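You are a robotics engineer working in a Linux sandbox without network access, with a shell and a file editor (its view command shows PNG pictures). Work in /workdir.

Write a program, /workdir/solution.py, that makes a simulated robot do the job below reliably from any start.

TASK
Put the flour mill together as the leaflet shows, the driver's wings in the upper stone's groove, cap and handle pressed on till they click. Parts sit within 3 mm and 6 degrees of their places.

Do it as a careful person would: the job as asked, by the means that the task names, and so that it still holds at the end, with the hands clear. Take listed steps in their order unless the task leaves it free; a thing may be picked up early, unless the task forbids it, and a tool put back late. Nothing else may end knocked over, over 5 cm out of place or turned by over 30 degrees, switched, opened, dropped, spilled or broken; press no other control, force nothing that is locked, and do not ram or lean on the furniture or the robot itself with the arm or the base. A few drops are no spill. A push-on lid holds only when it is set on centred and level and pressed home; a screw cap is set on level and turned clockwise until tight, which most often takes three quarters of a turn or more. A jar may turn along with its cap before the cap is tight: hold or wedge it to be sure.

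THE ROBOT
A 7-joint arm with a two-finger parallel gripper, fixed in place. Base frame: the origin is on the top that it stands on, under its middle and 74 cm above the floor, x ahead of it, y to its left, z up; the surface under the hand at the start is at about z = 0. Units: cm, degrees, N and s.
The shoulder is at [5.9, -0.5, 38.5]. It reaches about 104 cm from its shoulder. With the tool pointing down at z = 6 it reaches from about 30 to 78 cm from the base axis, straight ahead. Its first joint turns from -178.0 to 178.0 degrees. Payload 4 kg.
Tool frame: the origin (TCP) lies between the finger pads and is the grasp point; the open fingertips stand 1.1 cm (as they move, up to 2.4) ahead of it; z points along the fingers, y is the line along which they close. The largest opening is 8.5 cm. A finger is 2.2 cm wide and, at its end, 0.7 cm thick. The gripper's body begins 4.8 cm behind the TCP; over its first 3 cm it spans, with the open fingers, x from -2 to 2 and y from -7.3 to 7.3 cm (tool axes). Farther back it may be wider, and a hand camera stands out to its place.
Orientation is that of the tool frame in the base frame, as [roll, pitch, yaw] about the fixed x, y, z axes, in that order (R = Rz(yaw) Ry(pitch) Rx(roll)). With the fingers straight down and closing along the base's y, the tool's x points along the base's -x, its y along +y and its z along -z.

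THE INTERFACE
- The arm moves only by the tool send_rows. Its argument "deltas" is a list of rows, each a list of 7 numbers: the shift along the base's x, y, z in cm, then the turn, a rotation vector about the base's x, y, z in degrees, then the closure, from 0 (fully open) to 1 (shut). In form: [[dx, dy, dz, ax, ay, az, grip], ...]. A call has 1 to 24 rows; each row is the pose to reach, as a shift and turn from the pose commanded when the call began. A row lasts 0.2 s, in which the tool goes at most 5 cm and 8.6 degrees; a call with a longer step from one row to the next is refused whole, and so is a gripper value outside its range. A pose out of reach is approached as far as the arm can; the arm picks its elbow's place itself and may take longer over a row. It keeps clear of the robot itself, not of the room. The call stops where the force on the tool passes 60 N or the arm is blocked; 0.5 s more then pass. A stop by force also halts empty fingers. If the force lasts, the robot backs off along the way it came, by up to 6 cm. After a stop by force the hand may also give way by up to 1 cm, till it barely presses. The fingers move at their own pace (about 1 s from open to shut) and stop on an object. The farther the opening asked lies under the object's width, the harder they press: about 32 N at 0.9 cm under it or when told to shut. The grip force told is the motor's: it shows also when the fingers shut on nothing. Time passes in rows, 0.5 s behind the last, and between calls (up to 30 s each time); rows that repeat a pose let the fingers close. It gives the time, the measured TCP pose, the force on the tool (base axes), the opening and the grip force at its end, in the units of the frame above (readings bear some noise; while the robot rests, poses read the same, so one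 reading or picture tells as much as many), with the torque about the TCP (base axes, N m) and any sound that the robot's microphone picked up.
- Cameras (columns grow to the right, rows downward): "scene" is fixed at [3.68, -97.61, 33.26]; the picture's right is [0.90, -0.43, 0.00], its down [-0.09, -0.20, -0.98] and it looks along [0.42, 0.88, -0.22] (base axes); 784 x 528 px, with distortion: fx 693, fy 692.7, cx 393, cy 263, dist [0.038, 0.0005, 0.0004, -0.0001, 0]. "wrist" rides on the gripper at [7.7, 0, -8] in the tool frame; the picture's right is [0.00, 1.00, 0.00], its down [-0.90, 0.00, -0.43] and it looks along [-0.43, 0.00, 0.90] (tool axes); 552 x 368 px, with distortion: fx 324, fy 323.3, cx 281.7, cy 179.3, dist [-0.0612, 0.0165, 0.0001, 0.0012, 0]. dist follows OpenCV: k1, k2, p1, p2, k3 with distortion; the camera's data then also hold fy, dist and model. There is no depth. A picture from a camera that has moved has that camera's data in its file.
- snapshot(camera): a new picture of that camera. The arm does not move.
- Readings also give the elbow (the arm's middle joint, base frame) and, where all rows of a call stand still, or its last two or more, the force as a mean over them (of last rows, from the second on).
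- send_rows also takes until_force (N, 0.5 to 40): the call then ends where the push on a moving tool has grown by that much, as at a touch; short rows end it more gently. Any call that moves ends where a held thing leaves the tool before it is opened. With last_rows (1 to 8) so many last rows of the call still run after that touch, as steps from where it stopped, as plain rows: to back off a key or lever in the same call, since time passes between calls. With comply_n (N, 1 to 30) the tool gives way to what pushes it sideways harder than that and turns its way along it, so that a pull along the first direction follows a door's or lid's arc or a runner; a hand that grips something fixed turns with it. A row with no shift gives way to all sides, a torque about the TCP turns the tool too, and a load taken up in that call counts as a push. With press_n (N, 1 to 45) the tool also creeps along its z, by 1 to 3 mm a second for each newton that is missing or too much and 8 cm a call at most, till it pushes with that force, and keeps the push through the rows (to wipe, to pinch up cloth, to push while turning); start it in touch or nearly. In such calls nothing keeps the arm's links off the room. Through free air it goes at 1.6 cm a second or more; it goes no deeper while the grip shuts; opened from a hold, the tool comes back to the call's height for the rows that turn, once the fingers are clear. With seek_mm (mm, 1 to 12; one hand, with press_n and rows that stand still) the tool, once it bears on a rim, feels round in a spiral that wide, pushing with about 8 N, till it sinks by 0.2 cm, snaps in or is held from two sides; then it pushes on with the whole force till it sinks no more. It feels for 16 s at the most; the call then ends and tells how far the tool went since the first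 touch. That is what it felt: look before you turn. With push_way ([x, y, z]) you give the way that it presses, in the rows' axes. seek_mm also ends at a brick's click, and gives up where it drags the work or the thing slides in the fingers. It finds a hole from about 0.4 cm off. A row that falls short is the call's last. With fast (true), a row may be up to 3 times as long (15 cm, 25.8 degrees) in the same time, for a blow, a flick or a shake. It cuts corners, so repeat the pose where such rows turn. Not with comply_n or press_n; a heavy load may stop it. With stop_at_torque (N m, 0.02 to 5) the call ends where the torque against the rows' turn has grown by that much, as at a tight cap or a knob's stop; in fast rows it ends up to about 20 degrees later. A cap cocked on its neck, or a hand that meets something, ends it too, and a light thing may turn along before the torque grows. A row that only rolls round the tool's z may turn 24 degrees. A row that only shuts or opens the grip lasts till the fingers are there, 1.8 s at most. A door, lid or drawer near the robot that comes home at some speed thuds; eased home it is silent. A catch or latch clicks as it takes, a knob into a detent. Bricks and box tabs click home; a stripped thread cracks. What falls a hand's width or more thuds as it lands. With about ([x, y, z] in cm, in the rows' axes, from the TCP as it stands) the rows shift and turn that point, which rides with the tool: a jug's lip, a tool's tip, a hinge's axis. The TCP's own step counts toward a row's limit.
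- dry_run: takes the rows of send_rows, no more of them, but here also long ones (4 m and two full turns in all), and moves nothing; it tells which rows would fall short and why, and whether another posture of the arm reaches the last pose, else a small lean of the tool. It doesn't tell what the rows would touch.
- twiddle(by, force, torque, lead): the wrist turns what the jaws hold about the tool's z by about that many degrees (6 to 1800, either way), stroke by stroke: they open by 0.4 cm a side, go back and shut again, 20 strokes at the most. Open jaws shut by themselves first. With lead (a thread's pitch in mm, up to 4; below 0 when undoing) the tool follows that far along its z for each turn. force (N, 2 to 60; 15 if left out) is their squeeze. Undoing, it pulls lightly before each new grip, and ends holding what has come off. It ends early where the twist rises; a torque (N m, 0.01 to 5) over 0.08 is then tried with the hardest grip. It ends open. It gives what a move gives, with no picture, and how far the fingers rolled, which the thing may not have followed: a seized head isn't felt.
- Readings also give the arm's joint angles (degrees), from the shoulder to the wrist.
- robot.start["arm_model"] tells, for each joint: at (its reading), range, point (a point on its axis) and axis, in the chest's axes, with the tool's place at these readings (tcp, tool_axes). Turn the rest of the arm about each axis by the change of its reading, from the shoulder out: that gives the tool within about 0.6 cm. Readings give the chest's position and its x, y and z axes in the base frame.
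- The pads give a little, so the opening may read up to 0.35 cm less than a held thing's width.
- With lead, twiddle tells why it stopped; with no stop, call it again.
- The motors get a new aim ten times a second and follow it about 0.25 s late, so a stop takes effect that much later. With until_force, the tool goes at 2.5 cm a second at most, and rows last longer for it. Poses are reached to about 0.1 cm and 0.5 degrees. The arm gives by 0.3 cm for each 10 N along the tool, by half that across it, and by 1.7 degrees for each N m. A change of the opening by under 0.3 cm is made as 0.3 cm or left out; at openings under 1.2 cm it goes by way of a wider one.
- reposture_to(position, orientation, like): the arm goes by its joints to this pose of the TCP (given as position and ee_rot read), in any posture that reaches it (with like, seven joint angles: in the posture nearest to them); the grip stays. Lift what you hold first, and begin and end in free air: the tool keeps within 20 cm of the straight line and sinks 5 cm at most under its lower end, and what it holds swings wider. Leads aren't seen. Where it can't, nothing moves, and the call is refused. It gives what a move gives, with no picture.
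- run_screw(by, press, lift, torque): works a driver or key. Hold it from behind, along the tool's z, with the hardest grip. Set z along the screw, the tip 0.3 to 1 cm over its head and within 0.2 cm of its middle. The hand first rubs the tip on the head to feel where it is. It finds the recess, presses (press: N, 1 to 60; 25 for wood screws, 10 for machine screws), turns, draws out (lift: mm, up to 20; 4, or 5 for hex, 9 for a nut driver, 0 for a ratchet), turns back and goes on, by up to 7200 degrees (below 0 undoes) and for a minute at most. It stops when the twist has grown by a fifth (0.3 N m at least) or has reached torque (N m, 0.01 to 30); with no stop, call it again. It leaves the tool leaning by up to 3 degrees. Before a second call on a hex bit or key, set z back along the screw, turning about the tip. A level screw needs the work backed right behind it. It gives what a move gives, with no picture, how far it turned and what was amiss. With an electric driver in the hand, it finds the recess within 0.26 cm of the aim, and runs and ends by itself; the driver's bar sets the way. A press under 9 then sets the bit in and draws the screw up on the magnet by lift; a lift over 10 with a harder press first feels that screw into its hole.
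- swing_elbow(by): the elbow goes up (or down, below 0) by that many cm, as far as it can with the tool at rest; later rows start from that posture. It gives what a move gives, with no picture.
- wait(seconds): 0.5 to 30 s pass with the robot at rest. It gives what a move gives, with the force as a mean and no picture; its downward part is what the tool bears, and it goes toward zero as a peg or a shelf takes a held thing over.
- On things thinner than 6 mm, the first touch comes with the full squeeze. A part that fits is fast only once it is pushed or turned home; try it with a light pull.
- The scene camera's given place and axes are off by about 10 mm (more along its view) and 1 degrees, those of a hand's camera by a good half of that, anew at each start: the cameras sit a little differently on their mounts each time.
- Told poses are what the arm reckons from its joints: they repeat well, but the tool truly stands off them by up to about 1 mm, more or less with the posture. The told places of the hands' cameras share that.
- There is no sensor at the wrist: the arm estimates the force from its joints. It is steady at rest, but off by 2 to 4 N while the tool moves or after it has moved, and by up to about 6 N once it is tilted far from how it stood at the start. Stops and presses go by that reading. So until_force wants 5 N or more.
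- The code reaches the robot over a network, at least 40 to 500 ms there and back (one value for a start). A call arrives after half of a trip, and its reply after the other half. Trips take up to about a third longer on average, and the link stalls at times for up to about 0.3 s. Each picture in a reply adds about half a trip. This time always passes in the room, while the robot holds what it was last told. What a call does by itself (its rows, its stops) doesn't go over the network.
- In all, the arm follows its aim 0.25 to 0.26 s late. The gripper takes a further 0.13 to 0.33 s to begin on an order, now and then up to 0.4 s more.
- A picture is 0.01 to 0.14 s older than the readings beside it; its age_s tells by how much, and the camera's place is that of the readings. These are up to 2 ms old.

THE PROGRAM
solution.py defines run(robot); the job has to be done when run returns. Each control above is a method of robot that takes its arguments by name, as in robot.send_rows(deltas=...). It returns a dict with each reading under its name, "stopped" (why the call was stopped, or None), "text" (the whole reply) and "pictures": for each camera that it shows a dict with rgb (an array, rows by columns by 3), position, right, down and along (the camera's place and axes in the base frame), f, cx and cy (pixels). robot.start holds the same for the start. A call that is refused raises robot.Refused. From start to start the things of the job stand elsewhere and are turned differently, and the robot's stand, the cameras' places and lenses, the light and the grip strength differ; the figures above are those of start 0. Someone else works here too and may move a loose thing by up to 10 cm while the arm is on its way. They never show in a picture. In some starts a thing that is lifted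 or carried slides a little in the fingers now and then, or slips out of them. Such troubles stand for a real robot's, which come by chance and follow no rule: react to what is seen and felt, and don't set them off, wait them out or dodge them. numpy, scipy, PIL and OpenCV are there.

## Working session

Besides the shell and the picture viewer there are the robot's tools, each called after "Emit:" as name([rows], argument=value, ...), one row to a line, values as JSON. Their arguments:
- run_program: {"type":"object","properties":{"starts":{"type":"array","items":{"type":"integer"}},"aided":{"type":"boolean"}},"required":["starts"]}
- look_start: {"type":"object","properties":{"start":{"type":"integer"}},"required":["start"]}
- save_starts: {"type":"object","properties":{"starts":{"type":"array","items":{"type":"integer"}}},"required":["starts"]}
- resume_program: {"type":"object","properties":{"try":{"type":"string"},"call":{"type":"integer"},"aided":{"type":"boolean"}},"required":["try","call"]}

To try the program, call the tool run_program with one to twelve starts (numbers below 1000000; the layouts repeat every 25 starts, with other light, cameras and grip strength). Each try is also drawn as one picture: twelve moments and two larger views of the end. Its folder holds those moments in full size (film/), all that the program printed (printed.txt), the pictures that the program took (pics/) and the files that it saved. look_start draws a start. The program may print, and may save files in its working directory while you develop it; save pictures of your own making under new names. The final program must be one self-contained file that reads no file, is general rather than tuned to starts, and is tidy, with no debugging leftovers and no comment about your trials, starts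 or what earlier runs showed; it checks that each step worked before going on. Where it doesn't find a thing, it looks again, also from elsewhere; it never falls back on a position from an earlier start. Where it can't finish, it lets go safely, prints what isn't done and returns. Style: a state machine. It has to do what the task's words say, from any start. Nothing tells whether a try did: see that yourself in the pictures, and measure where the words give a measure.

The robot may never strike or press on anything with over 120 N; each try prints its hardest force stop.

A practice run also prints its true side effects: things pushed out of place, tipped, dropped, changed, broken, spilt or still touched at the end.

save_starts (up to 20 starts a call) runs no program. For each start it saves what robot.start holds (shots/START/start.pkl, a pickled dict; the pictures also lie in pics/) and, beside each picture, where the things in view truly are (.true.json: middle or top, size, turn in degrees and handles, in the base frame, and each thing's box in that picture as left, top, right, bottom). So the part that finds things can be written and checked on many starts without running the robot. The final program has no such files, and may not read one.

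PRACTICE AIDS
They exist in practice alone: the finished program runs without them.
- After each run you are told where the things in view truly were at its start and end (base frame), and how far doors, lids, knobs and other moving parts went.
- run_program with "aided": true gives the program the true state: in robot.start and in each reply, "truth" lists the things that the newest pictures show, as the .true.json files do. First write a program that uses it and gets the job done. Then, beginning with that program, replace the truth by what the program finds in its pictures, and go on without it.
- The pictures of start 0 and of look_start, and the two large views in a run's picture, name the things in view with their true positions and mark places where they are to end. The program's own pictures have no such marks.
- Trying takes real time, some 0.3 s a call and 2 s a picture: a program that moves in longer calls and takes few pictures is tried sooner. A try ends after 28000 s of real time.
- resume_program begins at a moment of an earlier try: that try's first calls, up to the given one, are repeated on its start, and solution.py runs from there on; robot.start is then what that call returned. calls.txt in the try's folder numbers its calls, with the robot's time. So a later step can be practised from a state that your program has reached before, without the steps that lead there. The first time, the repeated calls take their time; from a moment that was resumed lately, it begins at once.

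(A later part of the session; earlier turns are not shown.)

```bash
cd /workdir && ls && wc -l src/*.py && cat dev/final.sh && ls runs | tail -15
```

```text
dev
pics
runs
shots
solution.py
src
start0
tmp
   105 src/a_math.py
    93 src/b_shape.py
   191 src/c_parts.py
   232 src/d_view.py
    60 src/e_fit.py
   150 src/f_kin.py
   275 src/g_find.py
    73 src/h_world.py
   231 src/i_plan.py
    98 src/j_arm.py
   274 src/k_eyes.py
   694 src/n_job.py
  2476 total
#!/bin/bash
# builds the self-contained program into $1 (default solution.py)
cd /workdir; out=${1:-solution.py}
cat src/[a-z]_*.py | grep -v '#dbg$' > $out
python dev/lint.py $out x; grep -n 'dbg\|show(' $out; wc -l $out
045_start31
046_start31
047_start0
048_start75
048_start76
048_start77
048_start80
048_start85
048_start88
048_start89
048_start90
048_start91
048_start92
048_start95
048_start99
```

```bash
cd /workdir && cat dev/t61.py && diff -r tmp/src_048 src | head -150
```

```text
# see_placed on recorded checks: t61.py part runglob
exec(open('dev/off.py').read()); exec(open('src/n_job.py').read()); VERBOSE=False
name=sys.argv[1]
for d in [d for g in sys.argv[2:] for d in sorted(glob.glob('runs/'+g))]:
    L=open(d+'/log.txt').read().split('\n'); run=d[5:]; c=0
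    for i,l in enumerate(L):
        if l=='== check '+name and c<4:
            c+=1; ns=[]
            for j in range(i+1,len(L)):
                if L[j].startswith('check '): break
                if L[j].endswith('snap'): ns.append(int(L[j].split(']')[0].strip(' [')))
            W,dd,T=world_of(run,ns[0]); J=Job.__new__(Job); J.world=W; J.step=next(s for s in STEPS if s.name==name); J.parking=False; J.turned=dd['turned']; J.held=None
            left=W.at[name]; views=J.screened([V(run,k) for k in ns[:3]],name); t0=time.time()
            sc,at=J.see_placed(views,left); print(run,ns[-1],round(sc,2),terr(name,at,views[-1]),f'off {apart(at,J.track(0)):.2f} {time.time()-t0:.0f}s',flush=True)
diff -r tmp/src_048/n_job.py src/n_job.py
32,33c32,33
<     threaded("cap", 18.2, "spindle", "spindle", snug=0.8, finish="click"),
<     Step("handle", shift(PIN_AT, 0, 17.4), PIN_TOP - 0.8, "crank", "crank", snug=0.8, finish="click"),
---
>     threaded("cap", 18.2, "crank", "crank", snug=0.4, finish="click", cocks=2.0),
>     Step("handle", shift(PIN_AT, 0, 17.4), PIN_TOP - 0.8, "crank", "crank", snug=0.55, finish="click", cocks=2.8),
499c499
<         """Finds where the hoop has shoved the runner stone."""
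---
>         """Finds where the runner stone lies, and how its groove runs."""
503c503
<         dbg("runner", self.off_axis("runner stone") @ self.world.at["housing"][:3, :2], self.off_axis("hoop") @ self.world.at["housing"][:3, :2], self.groove_turn(), err("runner stone", self.world.at["runner stone"]))  #dbg
---
>         dbg("runner", self.off_axis("runner stone") @ self.world.at["housing"][:3, :2], self.groove_turn(), err("runner stone", self.world.at["runner stone"]))  #dbg
516c516,517
<         if tip is not None and any(view.open_to(tip)[0] for view in self.screened(views, "spindle")):
---
>         bare = tip is not None and "crank" not in self.done + [name] * int(score > FOUND)
>         if bare and any(view.open_to(tip)[0] for view in self.screened(views, "spindle")):
519c520
<         if name == "hoop" and self.misfit(self.step)[1] < 0.35:
---
>         if name in ("runner stone", "hoop") and self.misfit(self.step)[1] < 0.35:
```

```bash
cd /workdir && cat src/n_job.py | sed -n 1,360p
```

```text
# ----------------------------------------------------------------------------
# The job, as a state machine
# ----------------------------------------------------------------------------

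# seat: the part's pose in the mill's frame. entry: how far from the seat it first meets anything.
# guide: the part that it has to line up with there. bed: the part that it lines up with in the end.
# short: how far from the seat the fingers take it. snug: within that of the seat, a touch means that it is on.
# finish: the state that brings it home once it is let go. way: the side from which it comes.
# cocks: up to what height over the seat it can get stuck at a slant.
Step = namedtuple("Step", "name seat entry guide bed short snug finish way cocks",
                  defaults=(0.0, 0.35, "check", Z, 0.0))
SPINDLE_FOOT = 4.0
SPINDLE_TIP = SPINDLE_FOOT + SPINDLE_LENGTH


def threaded(name, height, guide, bed, **more):
    return Step(name, shift(z=height), SPINDLE_TIP - height, guide, bed, **more)


STEPS = [
    Step("bed stone", shift(z=DECK), BUSH_TOP - DECK, "housing", "housing"),
    Step("runner stone", shift(z=DECK + STONE), 0.0, "housing", "housing"),
    Step("spindle", shift(z=SPINDLE_FOOT), DECK + 2 * STONE - SPINDLE_FOOT, "housing", "housing", snug=2.6),
    threaded("driver", 9.8, "spindle", "runner stone"),
    threaded("spring", 12.2, "spindle", "driver"),
    threaded("hoop", DECK, "housing", "runner stone", short=2.2, snug=4.7, finish="rock", cocks=4.7),
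    threaded("hopper", 11.0, "hoop", "housing"),
    threaded("bar", 14.9, "spindle", "hopper", cocks=3.6),
    threaded("crank", 16.6, "spindle", "bar", cocks=3.0),
    threaded("cap", 18.2, "crank", "crank", snug=0.4, finish="click", cocks=2.0),
    Step("handle", shift(PIN_AT, 0, 17.4), PIN_TOP - 0.8, "crank", "crank", snug=0.55, finish="click", cocks=2.8),
    Step("drawer", shift(0, FRONT, SILL), 7.8, "housing", "housing", short=2.9, snug=3.5, finish="shut", way=-Y),
]
HOVER, SLIDE, TOUCH, BACKLASH = 1.3, 2.0, 7.0, 7.5
MOST_SETBACKS, MOST_PECKS, MOST_PUSHES, MOST_NUDGES, MOST_PARKS = 12, 24, 24, 3, 4


class Job(Scout):
    """Each state is a method that does one thing, checks it, and names the next state."""

    def __init__(self, robot):
        super().__init__(robot)
        self.step, self.done = STEPS[0], []
        self.setbacks, self.trouble, self.shunned = 0, None, []
        self.nudges, self.parks = Counter(), Counter()
        self.clicks_before, self.mill_in_doubt = 0, False
        self.grip = self.source = self.target = self.as_gripped = None
        self.parking = False
        self.turned, self.drop, self.way_out = np.eye(4), 0.0, Z

    @property
    def next_look(self):
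        return "inspect" if self.step.name in self.done else "check"

    @property
    def clicked(self):
        return self.arm.clicks > self.clicks_before

    @property
    def entry(self):
        return 0.0 if self.parking else self.step.entry

    @property
    def way(self):
        return Z if self.parking else self.world.at["housing"][:3, :3] @ self.step.way

    @property
    def overreach(self):
        """By how much a stone lay farther out than the shoulder lifts it with ease."""
        return max(stance(self.source.tool)[1] - 86, 0) * self.step.name.endswith("stone")

    def run(self, state="start"):
        while state != "end":
            dbg("==", state, self.step.name); checkpoint(self, state)  #dbg
            try:
                state = getattr(self, state)()
            except Exception as trouble:
                dbg("!! setback", state, trouble if isinstance(trouble, Setback) else "CRASH " + __import__("traceback").format_exc())  #dbg
                self.setbacks, self.trouble = self.setbacks + 1, f"{self.step.name}: {trouble}"
                state = "recover" if self.setbacks <= MOST_SETBACKS else "give_up"

    def count_setback(self):
        """Notes a setback that the state itself has an answer to."""
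        self.setbacks += 1
        if self.setbacks > MOST_SETBACKS:
            raise Setback("it has been tried too often")

    def mill_frame(self, name):
        """The mill's frame as a seated part has it: moved to that part's axis at its top, and turned with it."""
        housing, part = self.world.at["housing"], PARTS[name]
        local = inverse(housing) @ self.world.at[name]
        top = apply(local, (0, 0, part.shape.corners[:, 2].max()))
        return housing @ shift(*top[:2]) @ turn(z=wrap(heading(local[:3, 0]), part.period) if part.period else 0)

    def track(self, height):
        """The pose of the part on its way down, at a height over its seat."""
        if self.parking:
            return raised(self.target.at, height)
        step = self.step
        high = step.entry - 1.9
        low = max(high - 1.5, 0.3 * high)
        share = np.interp(height, (low, high), (0, 1)) if high > 0 else 1
        frame = between(self.mill_frame(step.bed), self.mill_frame(step.guide), share)
        return pose(self.way * height + Z * min(height / 10, 0.2) * (1 - self.way[2])) @ frame @ step.seat @ self.turned

    def height(self):
        """How far the held part is over its seat."""
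        return (self.arm.tool @ self.in_hand - self.track(0))[:3, 3] @ self.way

    def on_mill(self, at):
        """Whether a part at this pose is over the place where it belongs."""
        seat = self.world.at["housing"] @ self.step.seat
        return np.linalg.norm(at[:2, 3] - seat[:2, 3]) < 2.5 and at[2, 3] > seat[2, 3] - 1.5

    def holding(self):
        return abs(self.arm.opening - self.grip.width) < max(0.25, 0.15 * self.grip.width)

    def must_hold(self):
        if not self.holding():
            self.shunned.append(self.grip)
            raise Setback("it is not in the fingers")

    def start(self):
        self.survey(20 * (self.setbacks % 3) - 60 * (self.setbacks % 3 == 2))
        return "locate"

    def locate(self):
        if len(self.done) >= LIMIT: return "end"  #dbg
        self.passed_over = ("housing", *self.done)
        if self.mill_in_doubt:
            self.find_mill()
        if len(self.done) == len(STEPS):
            return "inspect"
        self.step = STEPS[len(self.done)]
        name, enough = self.step.name, SURE - 0.04 if self.setbacks > 1 else FOUND
        if not (name in self.world.at and self.measure(name) > enough or self.find(name)):
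            raise Setback("it is not to be seen")
        return "plan"

    def move_mill(self, to):
        """Notes a new pose of the housing. What is on it goes along."""
        move = to @ inverse(self.world.at["housing"])
        for name in ("housing", *self.done):
            self.world.at[name] = move @ self.world.at[name]

    def find_mill(self):
        before = self.world.at["housing"]
        found = self.measure("housing") > FOUND or self.find("housing")
        now, self.world.at["housing"] = self.world.at.get("housing"), before
        if not found:
            raise Setback("the mill is not to be seen")
        self.move_mill(now if now[:3, 0] @ before[:3, 0] > 0 else now @ shift(y=-2.5) @ turn(z=180))
        self.mill_in_doubt = False

    def see_mill(self, views):
        """Makes sure that the mill still stands where it stood, give or take a little."""
        shape, views = PARTS["housing"].shape, self.screened(views, "housing")
        belief = leeway((0.1, 0.1, 0.01), (0.01, 0.01, 0.3))
        at = fit(shape, self.world.at["housing"], views, belief, (3, 2, 1.5, 1, 1))[0]
        dbg("mill", likeness(shape, at, views), err("housing", at))  #dbg
        if likeness(shape, at, views)[0] < FOUND - 0.1:
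            self.find_mill()
        else:
            self.move_mill(at)

    def mill_has_moved(self, view):
        """Whether a picture that should show the housing fairly well shows it gone from its place."""
        shape, at, views = PARTS["housing"].shape, self.world.at["housing"], self.screened([view], "housing")
        return view.open_to(apply(at, shape.specks)).mean() > 0.22 and not stays(shape, at, views, 10.0, 0.14)

    def plan(self):
        step, self.parking = self.step, False
        self.drop = 0.0 if self.on_mill(self.world.at[step.name]) else step.short
        goal = pose(self.way * self.drop) @ self.world.at["housing"] @ step.seat
        move = plan_move(self.world, step.name, goal, step.entry * self.way[2] + HOVER, self.shunned)
        if move is None:
            return "make_room"
        self.grip, self.source, self.target, self.parking = move
        self.parks[step.name] += self.parking
        if self.parking and self.parks[step.name] > MOST_PARKS:
            self.shunned.append(self.grip)
            self.count_setback()
        self.turned, self.drop = (np.eye(4), 0.0) if self.parking else (inverse(goal) @ self.target.at, self.drop)
        dbg("plan", self.grip.cost, self.grip.tool[:3, 3], self.source.cost, stance(self.source.tool), self.source.opening, self.target.cost, stance(self.target.tool), self.target.opening, self.parking)  #dbg
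        return "pick"

    def make_room(self):
        """Where no grip will do, looks at the loose parts next to the wanted one, and sets one of them aside."""
        world, wanted = self.world, self.step.name
        self.count_setback()

        def distance(step):
            shape = PARTS[step.name].shape
            return cloud_gap(world.at[step.name], shape.bounds, apply(world.at[wanted], PARTS[wanted].shape.cloud), 9)

        loose = [step for step in STEPS if step.name in world.at and step.name not in (wanted, "spindle", *self.done)]
        for step in sorted((step for step in loose if distance(step) < 4), key=distance):
            before = distance(step)
            if self.measure(step.name) < FOUND:
                del world.at[step.name]
            if step.name not in world.at or distance(step) > before + 0.5:
                return "plan"
            move = plan_aside(world, step.name)
            if move:
                self.grip, self.source, self.target, self.parking = move
                self.step, self.turned, self.drop = step, np.eye(4), 0.0
                return "pick"
        return "locate"

    def grasp(self, above):
        """Comes down on the part from a height, if it is still where it was seen, and closes the fingers on it."""
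        name, arm, grip = self.step.name, self.arm, self.grip
        shape, at, up = PARTS[name].shape, self.source.at, self.source.way
        self.way_out = up
        self.go(within_reach(pose(up * above) @ self.source.tool))
        arm.open_to(self.source.opening)
        views = self.screened([self.snap()], name)
        at = fit(shape, at, views, leeway((0.1, 0.1, 0.04), (0.3, 0.3, 1)), (3, 2, 1.5, 1, 1))[0]
        dbg("before pick", likeness(shape, at, views), change(self.source.at, at)); show("pick", views, shape, at)  #dbg
        if name not in self.done and not stays(shape, at, views, 10.0, 0.22):
            raise Setback("it has moved")
        tool = at @ grip.tool
        if not (arm.line(pose(up * 3) @ tool, 1.0, until_force=12) and arm.line(tool, 0.3, until_force=9)):
            if apart(arm.tool, tool) > 0.45:
                self.shunned.append(grip)
                raise Setback("the fingers met something")
        arm.open_to(0)
        off = apply(inverse(arm.tool), tool[:3, 3])
        dbg("gripped", arm.opening, grip.width, off)  #dbg
        if not self.holding():
            self.shunned.append(grip)
            raise Setback("the fingers did not close on it")
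        self.held, self.way_out = name, way_up(tool)
        self.in_hand = self.as_gripped = shift(off[0], 0, off[2]) @ inverse(grip.tool)

    def pick(self):
        at = self.source.at
        clear = self.entry + HOVER + SLIDE - (at[2, 3] - self.track(0)[2, 3]) if self.on_mill(at) else 0.0
        self.grasp(max(5.0, clear))
        self.clicks_before = self.arm.clicks
        if self.overreach:
            inward = unit((SHOULDER_AT - at[:3, 3]) * (1, 1, 0))
            self.arm.move_by(Z * 6 + inward * self.overreach, 0.12)
        else:
            self.arm.move_by(way_up(self.source.tool) * max(clear, 6.0 if self.held == "spindle" else 3.5), 0.6)
        if not self.holding():
            self.shunned.append(self.grip)
            raise Setback("it did not come up with the fingers")
        return "carry"

    def see_held(self, earlier=()):
        """Finds how the part sits between the pads, from a new picture and earlier ones. Gives the picture."""
        part, view = PARTS[self.held], self.snap()
        self.must_hold()
        views = [each.taken_from(view.tool) for each in earlier] + self.screened([view], self.held)
        at = find_held(part, view.tool @ self.in_hand, self.grip, views)
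        dbg("held", likeness(part.shape, at, views)[0], change(view.tool @ self.in_hand @ pose(self.grip.centre), at @ pose(self.grip.centre)), err(self.held, at)); show("held", views[-1:], part.shape, at)  #dbg
        self.in_hand = inverse(view.tool) @ at
        return view

    def see_guide(self, views):
        """Sets the place of the guide right, by the pictures that also show the held part."""
        name, world = self.step.guide, self.world
        shape, before = PARTS[name].shape, world.at[name]
        if name == "spindle":
            self.see_spindle(views, 0.3)
        else:
            belief = leeway((0.08, 0.08, 0.02), (0.05, 0.05, 0.3))
            world.at[name] = fit(shape, before, self.screened(views, name), belief, (3, 2, 1.5, 1, 1))[0]
        dbg("guide", likeness(shape, world.at[name], views), change(before @ shift(z=shape.corners[:, 2].max()), world.at[name] @ shift(z=shape.corners[:, 2].max())), err(name, world.at[name])); show("guide", views[-1:], shape, world.at[name])  #dbg

    def see_spindle(self, views, lean):
        """Finds how the seated spindle leans and is turned."""
        shape, at = PARTS["spindle"].shape, self.world.at["spindle"]
        views, belief = self.screened(views, "spindle"), leeway((0.02, 0.02, 0.03), (lean, lean, 3 * lean))
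        starts = [nudged(at, np.r_[0, 0, 0, step]) for step in lattice(1.5 * lean, 1.0)]
        fits = [fit(shape, start, views, belief, (3, 2, 1.5, 1, 1), STILL[0], at)[0] for start in starts]
        self.world.at["spindle"] = max(fits, key=lambda at: likeness(shape, at, views)[0])

    def carry(self):
        self.go(within_reach(raised(self.track(self.entry + HOVER), SLIDE) @ inverse(self.in_hand)), 3.0)
        return "align"

    def mind_wrist(self):
        """Makes sure that the wrist has room at the seat, with the part as it now sits in the fingers."""
        tool = self.track(self.drop) @ inverse(self.in_hand)
        if self.world.gap(tool, BODY_BOXES[3:], self.world.cloud(self.held)) < -0.3:
            dbg("!! no room for the wrist")  #dbg
            if not self.parking:
                raise Setback("it sits askew in the fingers")
            self.target = self.target._replace(at=self.target.tool @ self.in_hand)

    def hover(self, height, pace, force):
        self.mind_wrist()
        self.arm.line(self.track(self.entry + height) @ inverse(self.in_hand), pace, until_force=force)

    def align(self):
        views = [self.see_held()]
        if not (self.parking or self.setbacks) and self.mill_has_moved(views[0]):
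            return "put_back"
        for _ in range(3):
            self.hover(HOVER, 0.5, 15)
            before = self.in_hand
            views = [views[-1], self.see_held(views[-1:])]
            if apart(before, self.in_hand) < 0.3:
                break
        if not self.parking:
            self.see_guide(views)
        self.hover(0.7, 0.3, TOUCH)
        return "insert"

    def descend(self, down_to, aside):
        """Lowers the held part along its track, a little aside of it, till it touches. False if it did."""
        self.mind_wrist()
        start = self.height()
        heights = np.linspace(start, down_to, 2 + int(abs(start - down_to) / 0.14))[1:]
        fading = np.clip((heights + 1) / start, 0, 1) if start > 1 else np.ones(len(heights))
        poses = [nudged(self.track(height), aside * share) for height, share in zip(heights, fading)]
        free = self.arm.follow([at @ inverse(self.in_hand) for at in poses], until_force=TOUCH)
        dbg("  descend", free, self.height(), aside, self.arm.force, self.arm.clicks)  #dbg
        self.must_hold()
        return free

    def feel_for_seat(self, aside):
        """Lowers the held part till it touches, even if it has not slid in the fingers as it seemed to."""
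        tool = self.arm.tool
        slid = max((tool @ self.as_gripped - tool @ self.in_hand)[:3, 3] @ self.way, 0)
        if self.descend(-1.0 - slid, aside):
            self.see_held()
            if self.height() < -0.7 and not self.parking:
                raise Setback("it finds nothing to rest on")
        elif self.height() < -0.35:
            self.in_hand = inverse(self.arm.tool) @ pose(-self.way * self.height()) @ self.arm.tool @ self.in_hand

    def rub(self):
        """Slides and turns the caught part to and fro under a light push, so that it can drop in."""
        at, phases = self.track(self.height() - 0.15), np.linspace(0, 2 * math.pi, 72)
        across = self.mill_frame(self.step.bed)[:3, 1]
        self.arm.follow([nudged(at, np.r_[across * 0.18 * math.sin(phase), Z * 2.5 * math.sin(6 * phase)])
                         @ inverse(self.in_hand) for phase in phases], until_force=15)

    def insert(self):
        """Lowers the part to its seat. Where it catches, lifts it a hair and tries again beside that place."""
        aside, pecks, caught, snug = np.zeros(6), 0, math.inf, 0.35 if self.parking else self.step.snug
        for _ in range(MOST_PECKS):
            if self.drop:
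                self.descend(self.drop, aside)
            else:
                self.feel_for_seat(aside)
            if self.height() < max(snug, self.drop + 0.2):
                return "release"
            if self.height() < caught - 0.4:
                pecks = 0
            if pecks % 8 == 0:
                self.see_held()
                if self.height() < snug or self.parking:
                    return "release"
            caught, pecks = self.height(), pecks + 1
```

```bash
cd /workdir && cat src/n_job.py | sed -n 360,700p
```

```text
            caught, pecks = self.height(), pecks + 1
            if self.held == "driver" and caught < 1.1 and pecks % 2:
                aside = np.zeros(6)
                self.rub()
                continue
            spread = (0.12 if caught > self.entry - 0.5 or self.held == "spindle" else 0.06) * math.sqrt(pecks)
            aside = np.r_[apply(swing(Z, self.way) @ turn(z=137.5 * pecks), (spread, 0, 0)),
                          Z * (0, 1, -1)[pecks % 3] * min(pecks / 2, 5) * max(self.way[2], 0.2)]
            self.arm.move_by(self.way * 0.35, 0.35)
            self.arm.line(nudged(self.track(caught + 0.35), aside) @ inverse(self.in_hand), 0.3)
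        if caught < min(SLIDE, self.entry - 1.0):
            self.descend(-1.0, np.zeros(6))
            return "release"
        raise Setback("it does not go in")

    def let_go(self):
        arm, name = self.arm, self.held
        self.world.at[name] = arm.tool @ self.in_hand
        arm.open_to(self.target.opening)
        self.held = None
        self.way_out = self.target.way
        arm.move_by(self.way_out * max(5.0, self.entry * self.way[2] + 1.0), 0.8)
        arm.open_to(FULL_OPENING)

    def release(self):
        self.let_go()
        return "locate" if self.parking else self.step.finish

    def put_back(self):
        """Frees the hand, so as to look for the mill afresh."""
        self.target, self.parking, self.drop, self.mill_in_doubt = self.source, True, 0.0, True
        self.count_setback()
        return "carry"

    def proud(self):
        """How far from its seat the part is thought to be."""
        return (self.world.at[self.step.name] - self.track(0))[:3, 3] @ self.way

    def best_pushers(self, choices, opening):
        """Of several sets of tool poses, given in the frame of the seated part, the set that suits the arm best."""
        home, cloud, spin = self.track(0), self.world.cloud(self.step.name), self.arm.stance()[5]

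        def cost(tool):
            cramped = max(1.0 - self.world.room(tool, opening, cloud), 0)
            return effort(tool) + 10 * cramped + abs(stance(tool)[5] - spin) / 200

        return min(([home @ each for each in choice] for choice in choices), key=lambda tools: sum(map(cost, tools)))

    def rock(self):
        """Works the snug hoop down over the stones, with the open fingertips on one side and the other in turn."""
        arm, on_rim = self.arm, shift(3.5, 0, 5.4) @ turn(y=25) @ shift(-1.1, 0, fingertip(FULL_OPENING))
        tools = self.best_pushers([[turn(z=yaw + side) @ on_rim @ turn(z=side + spin) @ DOWN for side in (0, 180)]
                                   for yaw in range(0, 180, 15) for spin in (0, 180)], FULL_OPENING)
        sides, gains, lead = [self.proud()] * 2, [1.0, 1.0], 1.0
        for k in range(MOST_PUSHES):
            side = k % 2
            self.go(raised(tools[side], max(sides) + 1.4))
            arm.line(raised(tools[side], max(min(sides) - lead, -1.1)), 0.3, until_force=36)
            height = (arm.tool - tools[side])[2, 3]
            dbg("  rock", height, arm.force)  #dbg
            gains[side], sides[side] = sides[side] - height, height
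            lead += 0.2 * (gains[side] < 0.4)
            arm.move_by(Z * 2.5, 0.8)
            self.world.at["hoop"] = self.track(max(*sides, 0))
            if height < -0.5 or max(gains) < 0.15 and (max(sides) < 0.2 or lead > 2.2):
                break
        return "check"

    def level(self):
        """Presses a cocked hoop down at the highest point of its rim, with the shut fingertips."""
        arm, at = self.arm, inverse(self.track(0)) @ self.world.at["hoop"]
        uphill = unit(Z - at[:3, 2] * at[2, 2])
        x, y, z = apply(at, (0, 0, 5.4)) + 5.6 * uphill
        on_rim = shift(x, y, 5.4) @ turn(z=heading(uphill)) @ shift(0.35, 0, fingertip(0))
        tool, = self.best_pushers([[on_rim @ turn(z=side) @ DOWN] for side in (0, 180)], 0)
        arm.open_to(0)
        self.go(raised(tool, z - 4.0))
        arm.line(raised(tool, max(z - 8.0, -0.5)), 0.2, until_force=36)
        dbg("  level", z - 5.4, (arm.tool - tool)[2, 3], arm.force)  #dbg
        arm.move_by(Z * 6, 0.8)
        arm.open_to(FULL_OPENING)
        return "check"

    def click(self):
        """Presses the part home with the shut fingertips, harder each time, till it clicks."""
        arm, top = self.arm, PARTS[self.step.name].shape.corners[:, 2].max()
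        tool, = self.best_pushers([[shift(z=top + fingertip(0)) @ turn(z=yaw) @ DOWN] for yaw in range(0, 360, 15)], 0)
        arm.open_to(0)
        self.go(raised(tool, self.proud() + 1.4))
        touched = not arm.line(raised(tool, -1.0), 0.2, until_force=TOUCH)
        dbg("  touch", (arm.tool - tool)[2, 3], arm.force, arm.clicks)  #dbg
        for force in (9, 13, 17, 21, 26, 31, 38, 45):
            if touched and not self.clicked:
                arm.follow([arm.aim] * 6, press_n=force)
                dbg("  press", force, (arm.tool - tool)[2, 3], arm.force, arm.clicks)  #dbg
        self.world.at[self.step.name] = self.track(max((arm.tool - tool)[2, 3], 0))
        arm.move_by(Z * 5, 0.8)
        arm.open_to(FULL_OPENING)
        return "check"

    def shut(self):
        """Pushes the drawer in by its knob, with the side of the shut fingers."""
        arm = self.arm
        tool, = self.best_pushers([[shift(0, -3.4, 0.7) @ turn(x=lean) @ turn(z=yaw) @ DOWN @ shift(z=-fingertip(0))]
                                   for lean in (0, 10, 20) for yaw in (-90, 90)], 0)
        arm.open_to(0)
        self.go(pose(self.way * (self.proud() + 1.6)) @ tool)
        arm.line(pose(self.way * -0.8) @ tool, 0.2, until_force=TOUCH)
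        dbg("  touch", (arm.tool - tool)[:3, 3] @ self.way, arm.force, arm.clicks)  #dbg
        self.world.at["drawer"] = self.track(max((arm.tool - tool)[:3, 3] @ self.way, 0))
        arm.move_by(self.way * 2, 0.8)
        arm.move_by(Z * 6)
        arm.open_to(FULL_OPENING)
        return self.next_look

    def see_placed(self, views, left_at):
        """The best match for a part that is home, on its way there, cocked or beside its seat: likeness and pose."""
        step, part, home = self.step, PARTS[self.step.name], self.track(0)
        shape, yaws = part.shape, range(-48, 49, 6) if part.period else [0]

        def best_fit(poses, reach, starts=()):
            guesses, moves = [], lattice(reach, 0.15)
            for at in poses:
                scores = likeness(shape, at, views, moves, 0.1)
                guesses.append((scores.max(), pose(moves[scores.argmax()]) @ at))
            fits = [fit(shape, at, views, leeway(0.3, 3), (3, 2, 2, 1.5, 1.5, 1, 1))[0]
                    for at in [*starts] + [at for _, at in leading(guesses, 3 if starts else 9)]]
            return max(((likeness(shape, at, views)[0], at) for at in fits), key=score_of)

        level = best_fit(map(self.track, np.arange(0, self.entry + 1, 0.4)), 0.6, [left_at, home])
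        if not step.cocks or level[0] > 0.4 and apart(level[1], home) < (0.5 if part.period else 0.3):
            return level
        cocked = best_fit([nudged(at @ turn(z=yaw), np.r_[0, 0, 0, tip], apply(at, Z * shape.middle[2] / 2))
                           for tip, yaw in product(lattice(3.6, 1.0) * 6, yaws)
                           for at in map(self.track, np.arange(np.linalg.norm(tip) / 14, step.cocks, 0.4))], 0.6)
        other = max(cocked, best_fit([home @ turn(z=yaw) for yaw in yaws], 3.0), key=score_of)
        return other if other[0] > level[0] + 0.02 else level

    def see_runner(self, views):
        """Finds where the runner stone lies, and how its groove runs."""
        shape = PARTS["runner stone"].shape
        at = best_turn(shape, self.world.at["runner stone"], views, 20)
        self.world.at["runner stone"] = fit(shape, at, views, leeway((0.3, 0.3, 0.03), (0.2, 0.2, 3)))[0]
        dbg("runner", self.off_axis("runner stone") @ self.world.at["housing"][:3, :2], self.groove_turn(), err("runner stone", self.world.at["runner stone"]))  #dbg

    def check(self):
        """Looks whether the part sits in its place."""
        name, world = self.step.name, self.world
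        shape, left_at = PARTS[name].shape, world.at[name]
        world.at[name] = self.track(0)
        centre = apply(world.at[name], shape.middle)
        tip = apply(world.at["spindle"], [Z * SPINDLE_LENGTH]) if "spindle" in self.done + [name] else None
        views = self.look(centre if tip is None or name == "drawer" else (centre + tip[0]) / 2, 22, 38, 3, name)
        self.see_mill(views)
        score, at = self.see_placed(self.screened(views, name), left_at)
        world.at[name] = at
        bare = tip is not None and "crank" not in self.done + [name] * int(score > FOUND)
        if bare and any(view.open_to(tip)[0] for view in self.screened(views, "spindle")):
            self.see_spindle(views, 1.0)
            dbg("spindle", change(np.eye(4), inverse(world.at["housing"]) @ world.at["spindle"]), err("spindle", world.at["spindle"]))  #dbg
        if name in ("runner stone", "hoop") and self.misfit(self.step)[1] < 0.35:
            self.see_runner(self.screened(views, "runner stone"))
        dbg("check", score, self.misfit(self.step), err(name, at)); show("check", views, shape, at, [(PARTS["spindle"].shape, world.at["spindle"])])  #dbg
        if score < FOUND - 0.08:
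            self.count_setback()
            world.at[name] = left_at
            if not self.find(name):
                world.at[name] = left_at
                raise Setback("it is not to be seen")
            return "plan"
        return self.verdict()

    def verdict(self):
        """Says how to go on from where the part was just seen."""
        step = self.step
        aside, height = self.misfit(step)
        if step.finish == "click":
            home = self.clicked
        else:
            home = height < 0.35 and aside < (0.2 if step.finish == "shut" else 1.3)
        if not home:
            self.count_setback()
            beside = np.linalg.norm((self.track(self.proud()) - self.world.at[step.name])[:3, 3])
            if step.finish == "check" or beside > 1.2 + (step.finish == "rock") or self.proud() > step.snug:
                return "plan"
            return "level" if step.finish == "rock" and angle(self.world.at["hoop"][:3, 2], Z) > 4 else step.finish
        if step.name == "runner stone" and self.wants_nudge(step):
            return "straighten"
        if step.name == "hoop" and self.wants_grind():
            return "grind"
        self.done.append(step.name)
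        self.setbacks, self.shunned = 0, []
        self.world.pile = DECK + STONE * min(len(self.done), 2)
        return "locate"

    def true_place(self, step, at):
        """Of the poses in which a part is in its place, the nearest to a pose."""
        seat, period = self.world.at["housing"] @ step.seat, PARTS[step.name].period
        yaw = heading((inverse(seat) @ at)[:3, 0])
        return seat @ turn(z=yaw - wrap(yaw, period) if period else yaw)

    def misfit(self, step):
        """How far any point of a part is beside its place, and how far above or below."""
        at, corners = self.world.at[step.name], PARTS[step.name].shape.corners
        off = apply(at, corners) - apply(self.true_place(step, at), corners)
        return np.array([np.linalg.norm(off[:, :2], axis=1).max(), np.abs(off[:, 2]).max()])

    def wants_nudge(self, step):
        return self.misfit(step)[0] > 0.22 and self.nudges[step.name] < MOST_NUDGES

    def straighten(self):
        """Pinches a part that is on but out of true, and slides it to its place."""
        step, world = self.step, self.world
        self.nudges[step.name] += 1
        site = Site(world, PARTS[step.name], world.at[step.name], world.cloud(step.name))
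        _, self.grip, self.source, self.target = best_move(site, site, self.shunned)
        if self.grip is None:
            return self.next_look
        dbg("plan", self.grip.cost, self.grip.tool[:3, 3], self.source.cost, stance(self.source.tool), self.source.opening)  #dbg
        self.grasp(5.0)
        self.see_held()
        at = self.arm.tool @ self.in_hand
        move = change(at, self.true_place(step, at)) * (1, 1, 0, 0, 0, 1)
        self.arm.line(nudged(self.arm.tool, move, at[:3, 3]), 0.1, until_force=TOUCH)
        dbg("nudged", move, self.arm.force, self.arm.stopped)  #dbg
        self.let_go()
        return self.next_look

    def off_axis(self, name):
        return (apply(self.world.at[name], PARTS[name].shape.middle) - self.world.at["housing"][:3, 3]) * (1, 1, 0)

    def groove_turn(self):
        return wrap(heading((inverse(self.world.at["housing"]) @ self.world.at["runner stone"])[:3, 0]), 180)

    def wants_grind(self):
        off = max(np.linalg.norm(self.off_axis(name)) for name in ("hoop", "runner stone"))
        return (off > 0.19 or abs(self.groove_turn()) > 3) and self.nudges["spindle"] < MOST_NUDGES

    def grind(self):
        """Sets the runner stone true by the spindle; the hoop goes along. The driver can only shove the stone
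        across its groove, so the stone gets a quarter turn, then the shove, and is turned back."""
        arm, askew = self.arm, self.groove_turn()
        self.nudges["spindle"] += 1
        foot = self.world.at["housing"] @ shift(z=SPINDLE_FOOT)
        lean = np.clip(4.0 * self.off_axis("runner stone") @ foot[:3, 0], -1.9, 1.9)
        path = [(0, askew), (lean, askew), (lean, 95), (-lean, 95), (-lean, -BACKLASH), (-lean, 0), (0, 0)]
        side = min(range(0, 360, 90), key=lambda side: abs(stance(foot @ turn(z=side + 45) @ DOWN)[5]))
        tools = [foot @ turn(y=tip) @ shift(z=SHOULDER) @ turn(z=side + yaw) @ DOWN for tip, yaw in path]
        arm.open_to(3.0)
        self.go(raised(tools[0], 5.0))
        if arm.line(tools[0], 0.4, until_force=9):
            arm.open_to(0)
            for tool in tools[1:]:
                arm.line(tool, 0.15 if angle(tool[:3, 0], arm.aim[:3, 0]) < 20 else 0.7, until_force=15)
                dbg("  grind", arm.stopped, arm.force, change(tool, arm.tool))  #dbg
            arm.open_to(3.0)
        arm.move_by(Z * 5, 0.8)
        arm.open_to(FULL_OPENING)
        return "check"

    def inspect(self):
        """Looks the whole mill over, and has what is out of true set right."""
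        world, steps = self.world, {step.name: step for step in STEPS}
        views = self.look(apply(world.at["housing"], (1.5, -1.5, 13)), 27, 35, 3)
        views += self.look(apply(world.at["housing"], (0, FRONT, 6)), 26, 40, 1, "drawer")
        self.see_mill(views)
        astray = []
        for name in ("hoop", "hopper", "bar", "crank", "cap", "handle", "drawer"):
            shape, seen = PARTS[name].shape, self.screened(views, name)
            at = self.mill_frame("crank") @ steps[name].seat if name in ("cap", "handle") else world.at[name]
            at = best_turn(shape, at, seen, 12) if name in ("bar", "crank") else at
            world.at[name] = fit(shape, at, seen, leeway(0.3, (1, 1, 3)), (3, 2, 2, 1.5, 1.5, 1, 1))[0]
            dbg("inspect", name, likeness(shape, world.at[name], seen), self.misfit(steps[name]), err(name, world.at[name]))  #dbg
            if self.misfit(steps[name]).max() > 0.5 or likeness(shape, world.at[name], seen)[0] < 0.12:
                astray.append(name)
        show("inspect", views, PARTS["hopper"].shape + PARTS["housing"].shape.moved(shift(z=-11)), world.at["hopper"], [(PARTS[n].shape, world.at[n]) for n in ("bar", "crank", "cap", "handle", "drawer")])  #dbg
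        for name, state in (("bar", "straighten"), ("cap", "straighten"), ("handle", "straighten"), ("drawer", "shut")):
            if self.wants_nudge(steps[name]):
                self.step = steps[name]
                self.nudges[name] += state == "shut"
                return state
        print("Not quite in place: " + ", ".join(astray) if astray else "The mill is put together.")
        return "end"

    def lift_clear(self):
        """Takes the held part back out the way it went in."""
        if self.way[2] < 0.5 and self.height() < self.entry + 0.5:
            self.arm.line(self.track(self.entry + HOVER) @ inverse(self.in_hand), 0.6, until_force=15)
        self.arm.move_by(Z * np.clip(self.entry + HOVER + SLIDE - self.height(), 2, 16), 0.6, until_force=15)

    def back_off(self):
        """Gets the empty fingers clear of whatever they were at."""
        arm = self.arm
        if self.grip and arm.opening < FULL_OPENING - 0.5:
            arm.open_to(max(arm.opening, min(self.grip.width + 0.8, FULL_OPENING)))
            arm.move_by(self.way_out * 6, 0.8, until_force=15)
        arm.open_to(FULL_OPENING)

    def recover(self):
        """Gets the hand clear after a setback, and goes on from what it has or has not in its fingers."""
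        if self.world.unseen_below:
            return "start"
        at = self.arm.tool @ self.in_hand if self.held else None
        if self.held and self.holding():
            if not self.parking and self.on_mill(at) and -0.7 < self.height() < self.step.snug:
                return "release"
            self.lift_clear()
            go_on = self.parking or self.setbacks % 2 or self.on_mill(self.source.at) or self.overreach
            return "carry" if go_on else "put_back"
        self.held = None
        self.back_off()
        if at is None:
            at = self.world.at.get(self.step.name)
        else:
            self.world.at[self.step.name] = raised(at, self.world.ledge(at[None, :3, 3])[0] - at[2, 3])
        return "check" if at is not None and self.on_mill(at) and self.step.name not in self.done else "locate"

    def give_up(self):
        """Sets down what it holds, gets clear, and tells what is left."""
        with suppress(Exception):
            if self.held and self.holding():
                with suppress(Setback):
                    self.lift_clear()
                    self.go(raised(self.source.at, self.entry + HOVER) @ inverse(self.in_hand), 3.0)
                self.arm.move_by(Z * (1 - self.arm.tool[2, 3]), 0.4, until_force=TOUCH)
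                self.let_go()
            self.back_off()
        left = ", ".join(step.name for step in STEPS[len(self.done):]) or "the last look over the mill"
        print(f"Not done: {left} ({self.trouble}).")
        return "end"


def run(robot):
    return dev_run(robot)  #dbg
    Job(robot).run()
```

```bash
cd /workdir && (timeout 550 python dev/t61.py cap '048_start91' '048_start7*' > tmp/t61_cap.txt 2>&1 &) ; timeout 550 python dev/t61.py handle '048_start7*' '048_start8*' ; sleep 5; cat tmp/t61_cap.txt
```

```text
048_start75 676 0.56 [0.03 0.1  0.1 ] y0.2 tilt 1.0/0 off 0.24 1s
048_start76 761 0.53 [ 0.04 -0.    0.08] y-0.5 tilt 0.2/0 off 0.20 1s
048_start77 740 0.54 [ 0.1  -0.01  0.11] y0.3 tilt 0.6/0 off 0.28 1s
048_start80 650 0.52 [ 0.11 -0.    0.12] y0.1 tilt 0.6/0 off 0.21 1s
048_start85 715 0.54 [ 0.06 -0.02  0.09] y-0.3 tilt 0.4/0 off 0.21 1s
048_start88 712 0.62 [-0.04  0.11  0.07] y0.5 tilt 0.2/0 off 0.26 1s
048_start89 998 0.59 [-0.03 -0.02  0.1 ] y-0.0 tilt 0.4/0 off 0.21 1s
048_start91 651 0.18 [18.83 -7.04 17.89] y-0.4 tilt 1.3/90 off 0.32 4s
048_start91 758 0.61 [0.05 0.02 0.06] y0.0 tilt 13.3/31 off 1.59 4s
048_start91 787 0.59 [0.08 0.06 0.16] y0.4 tilt 18.1/31 off 2.09 4s
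```

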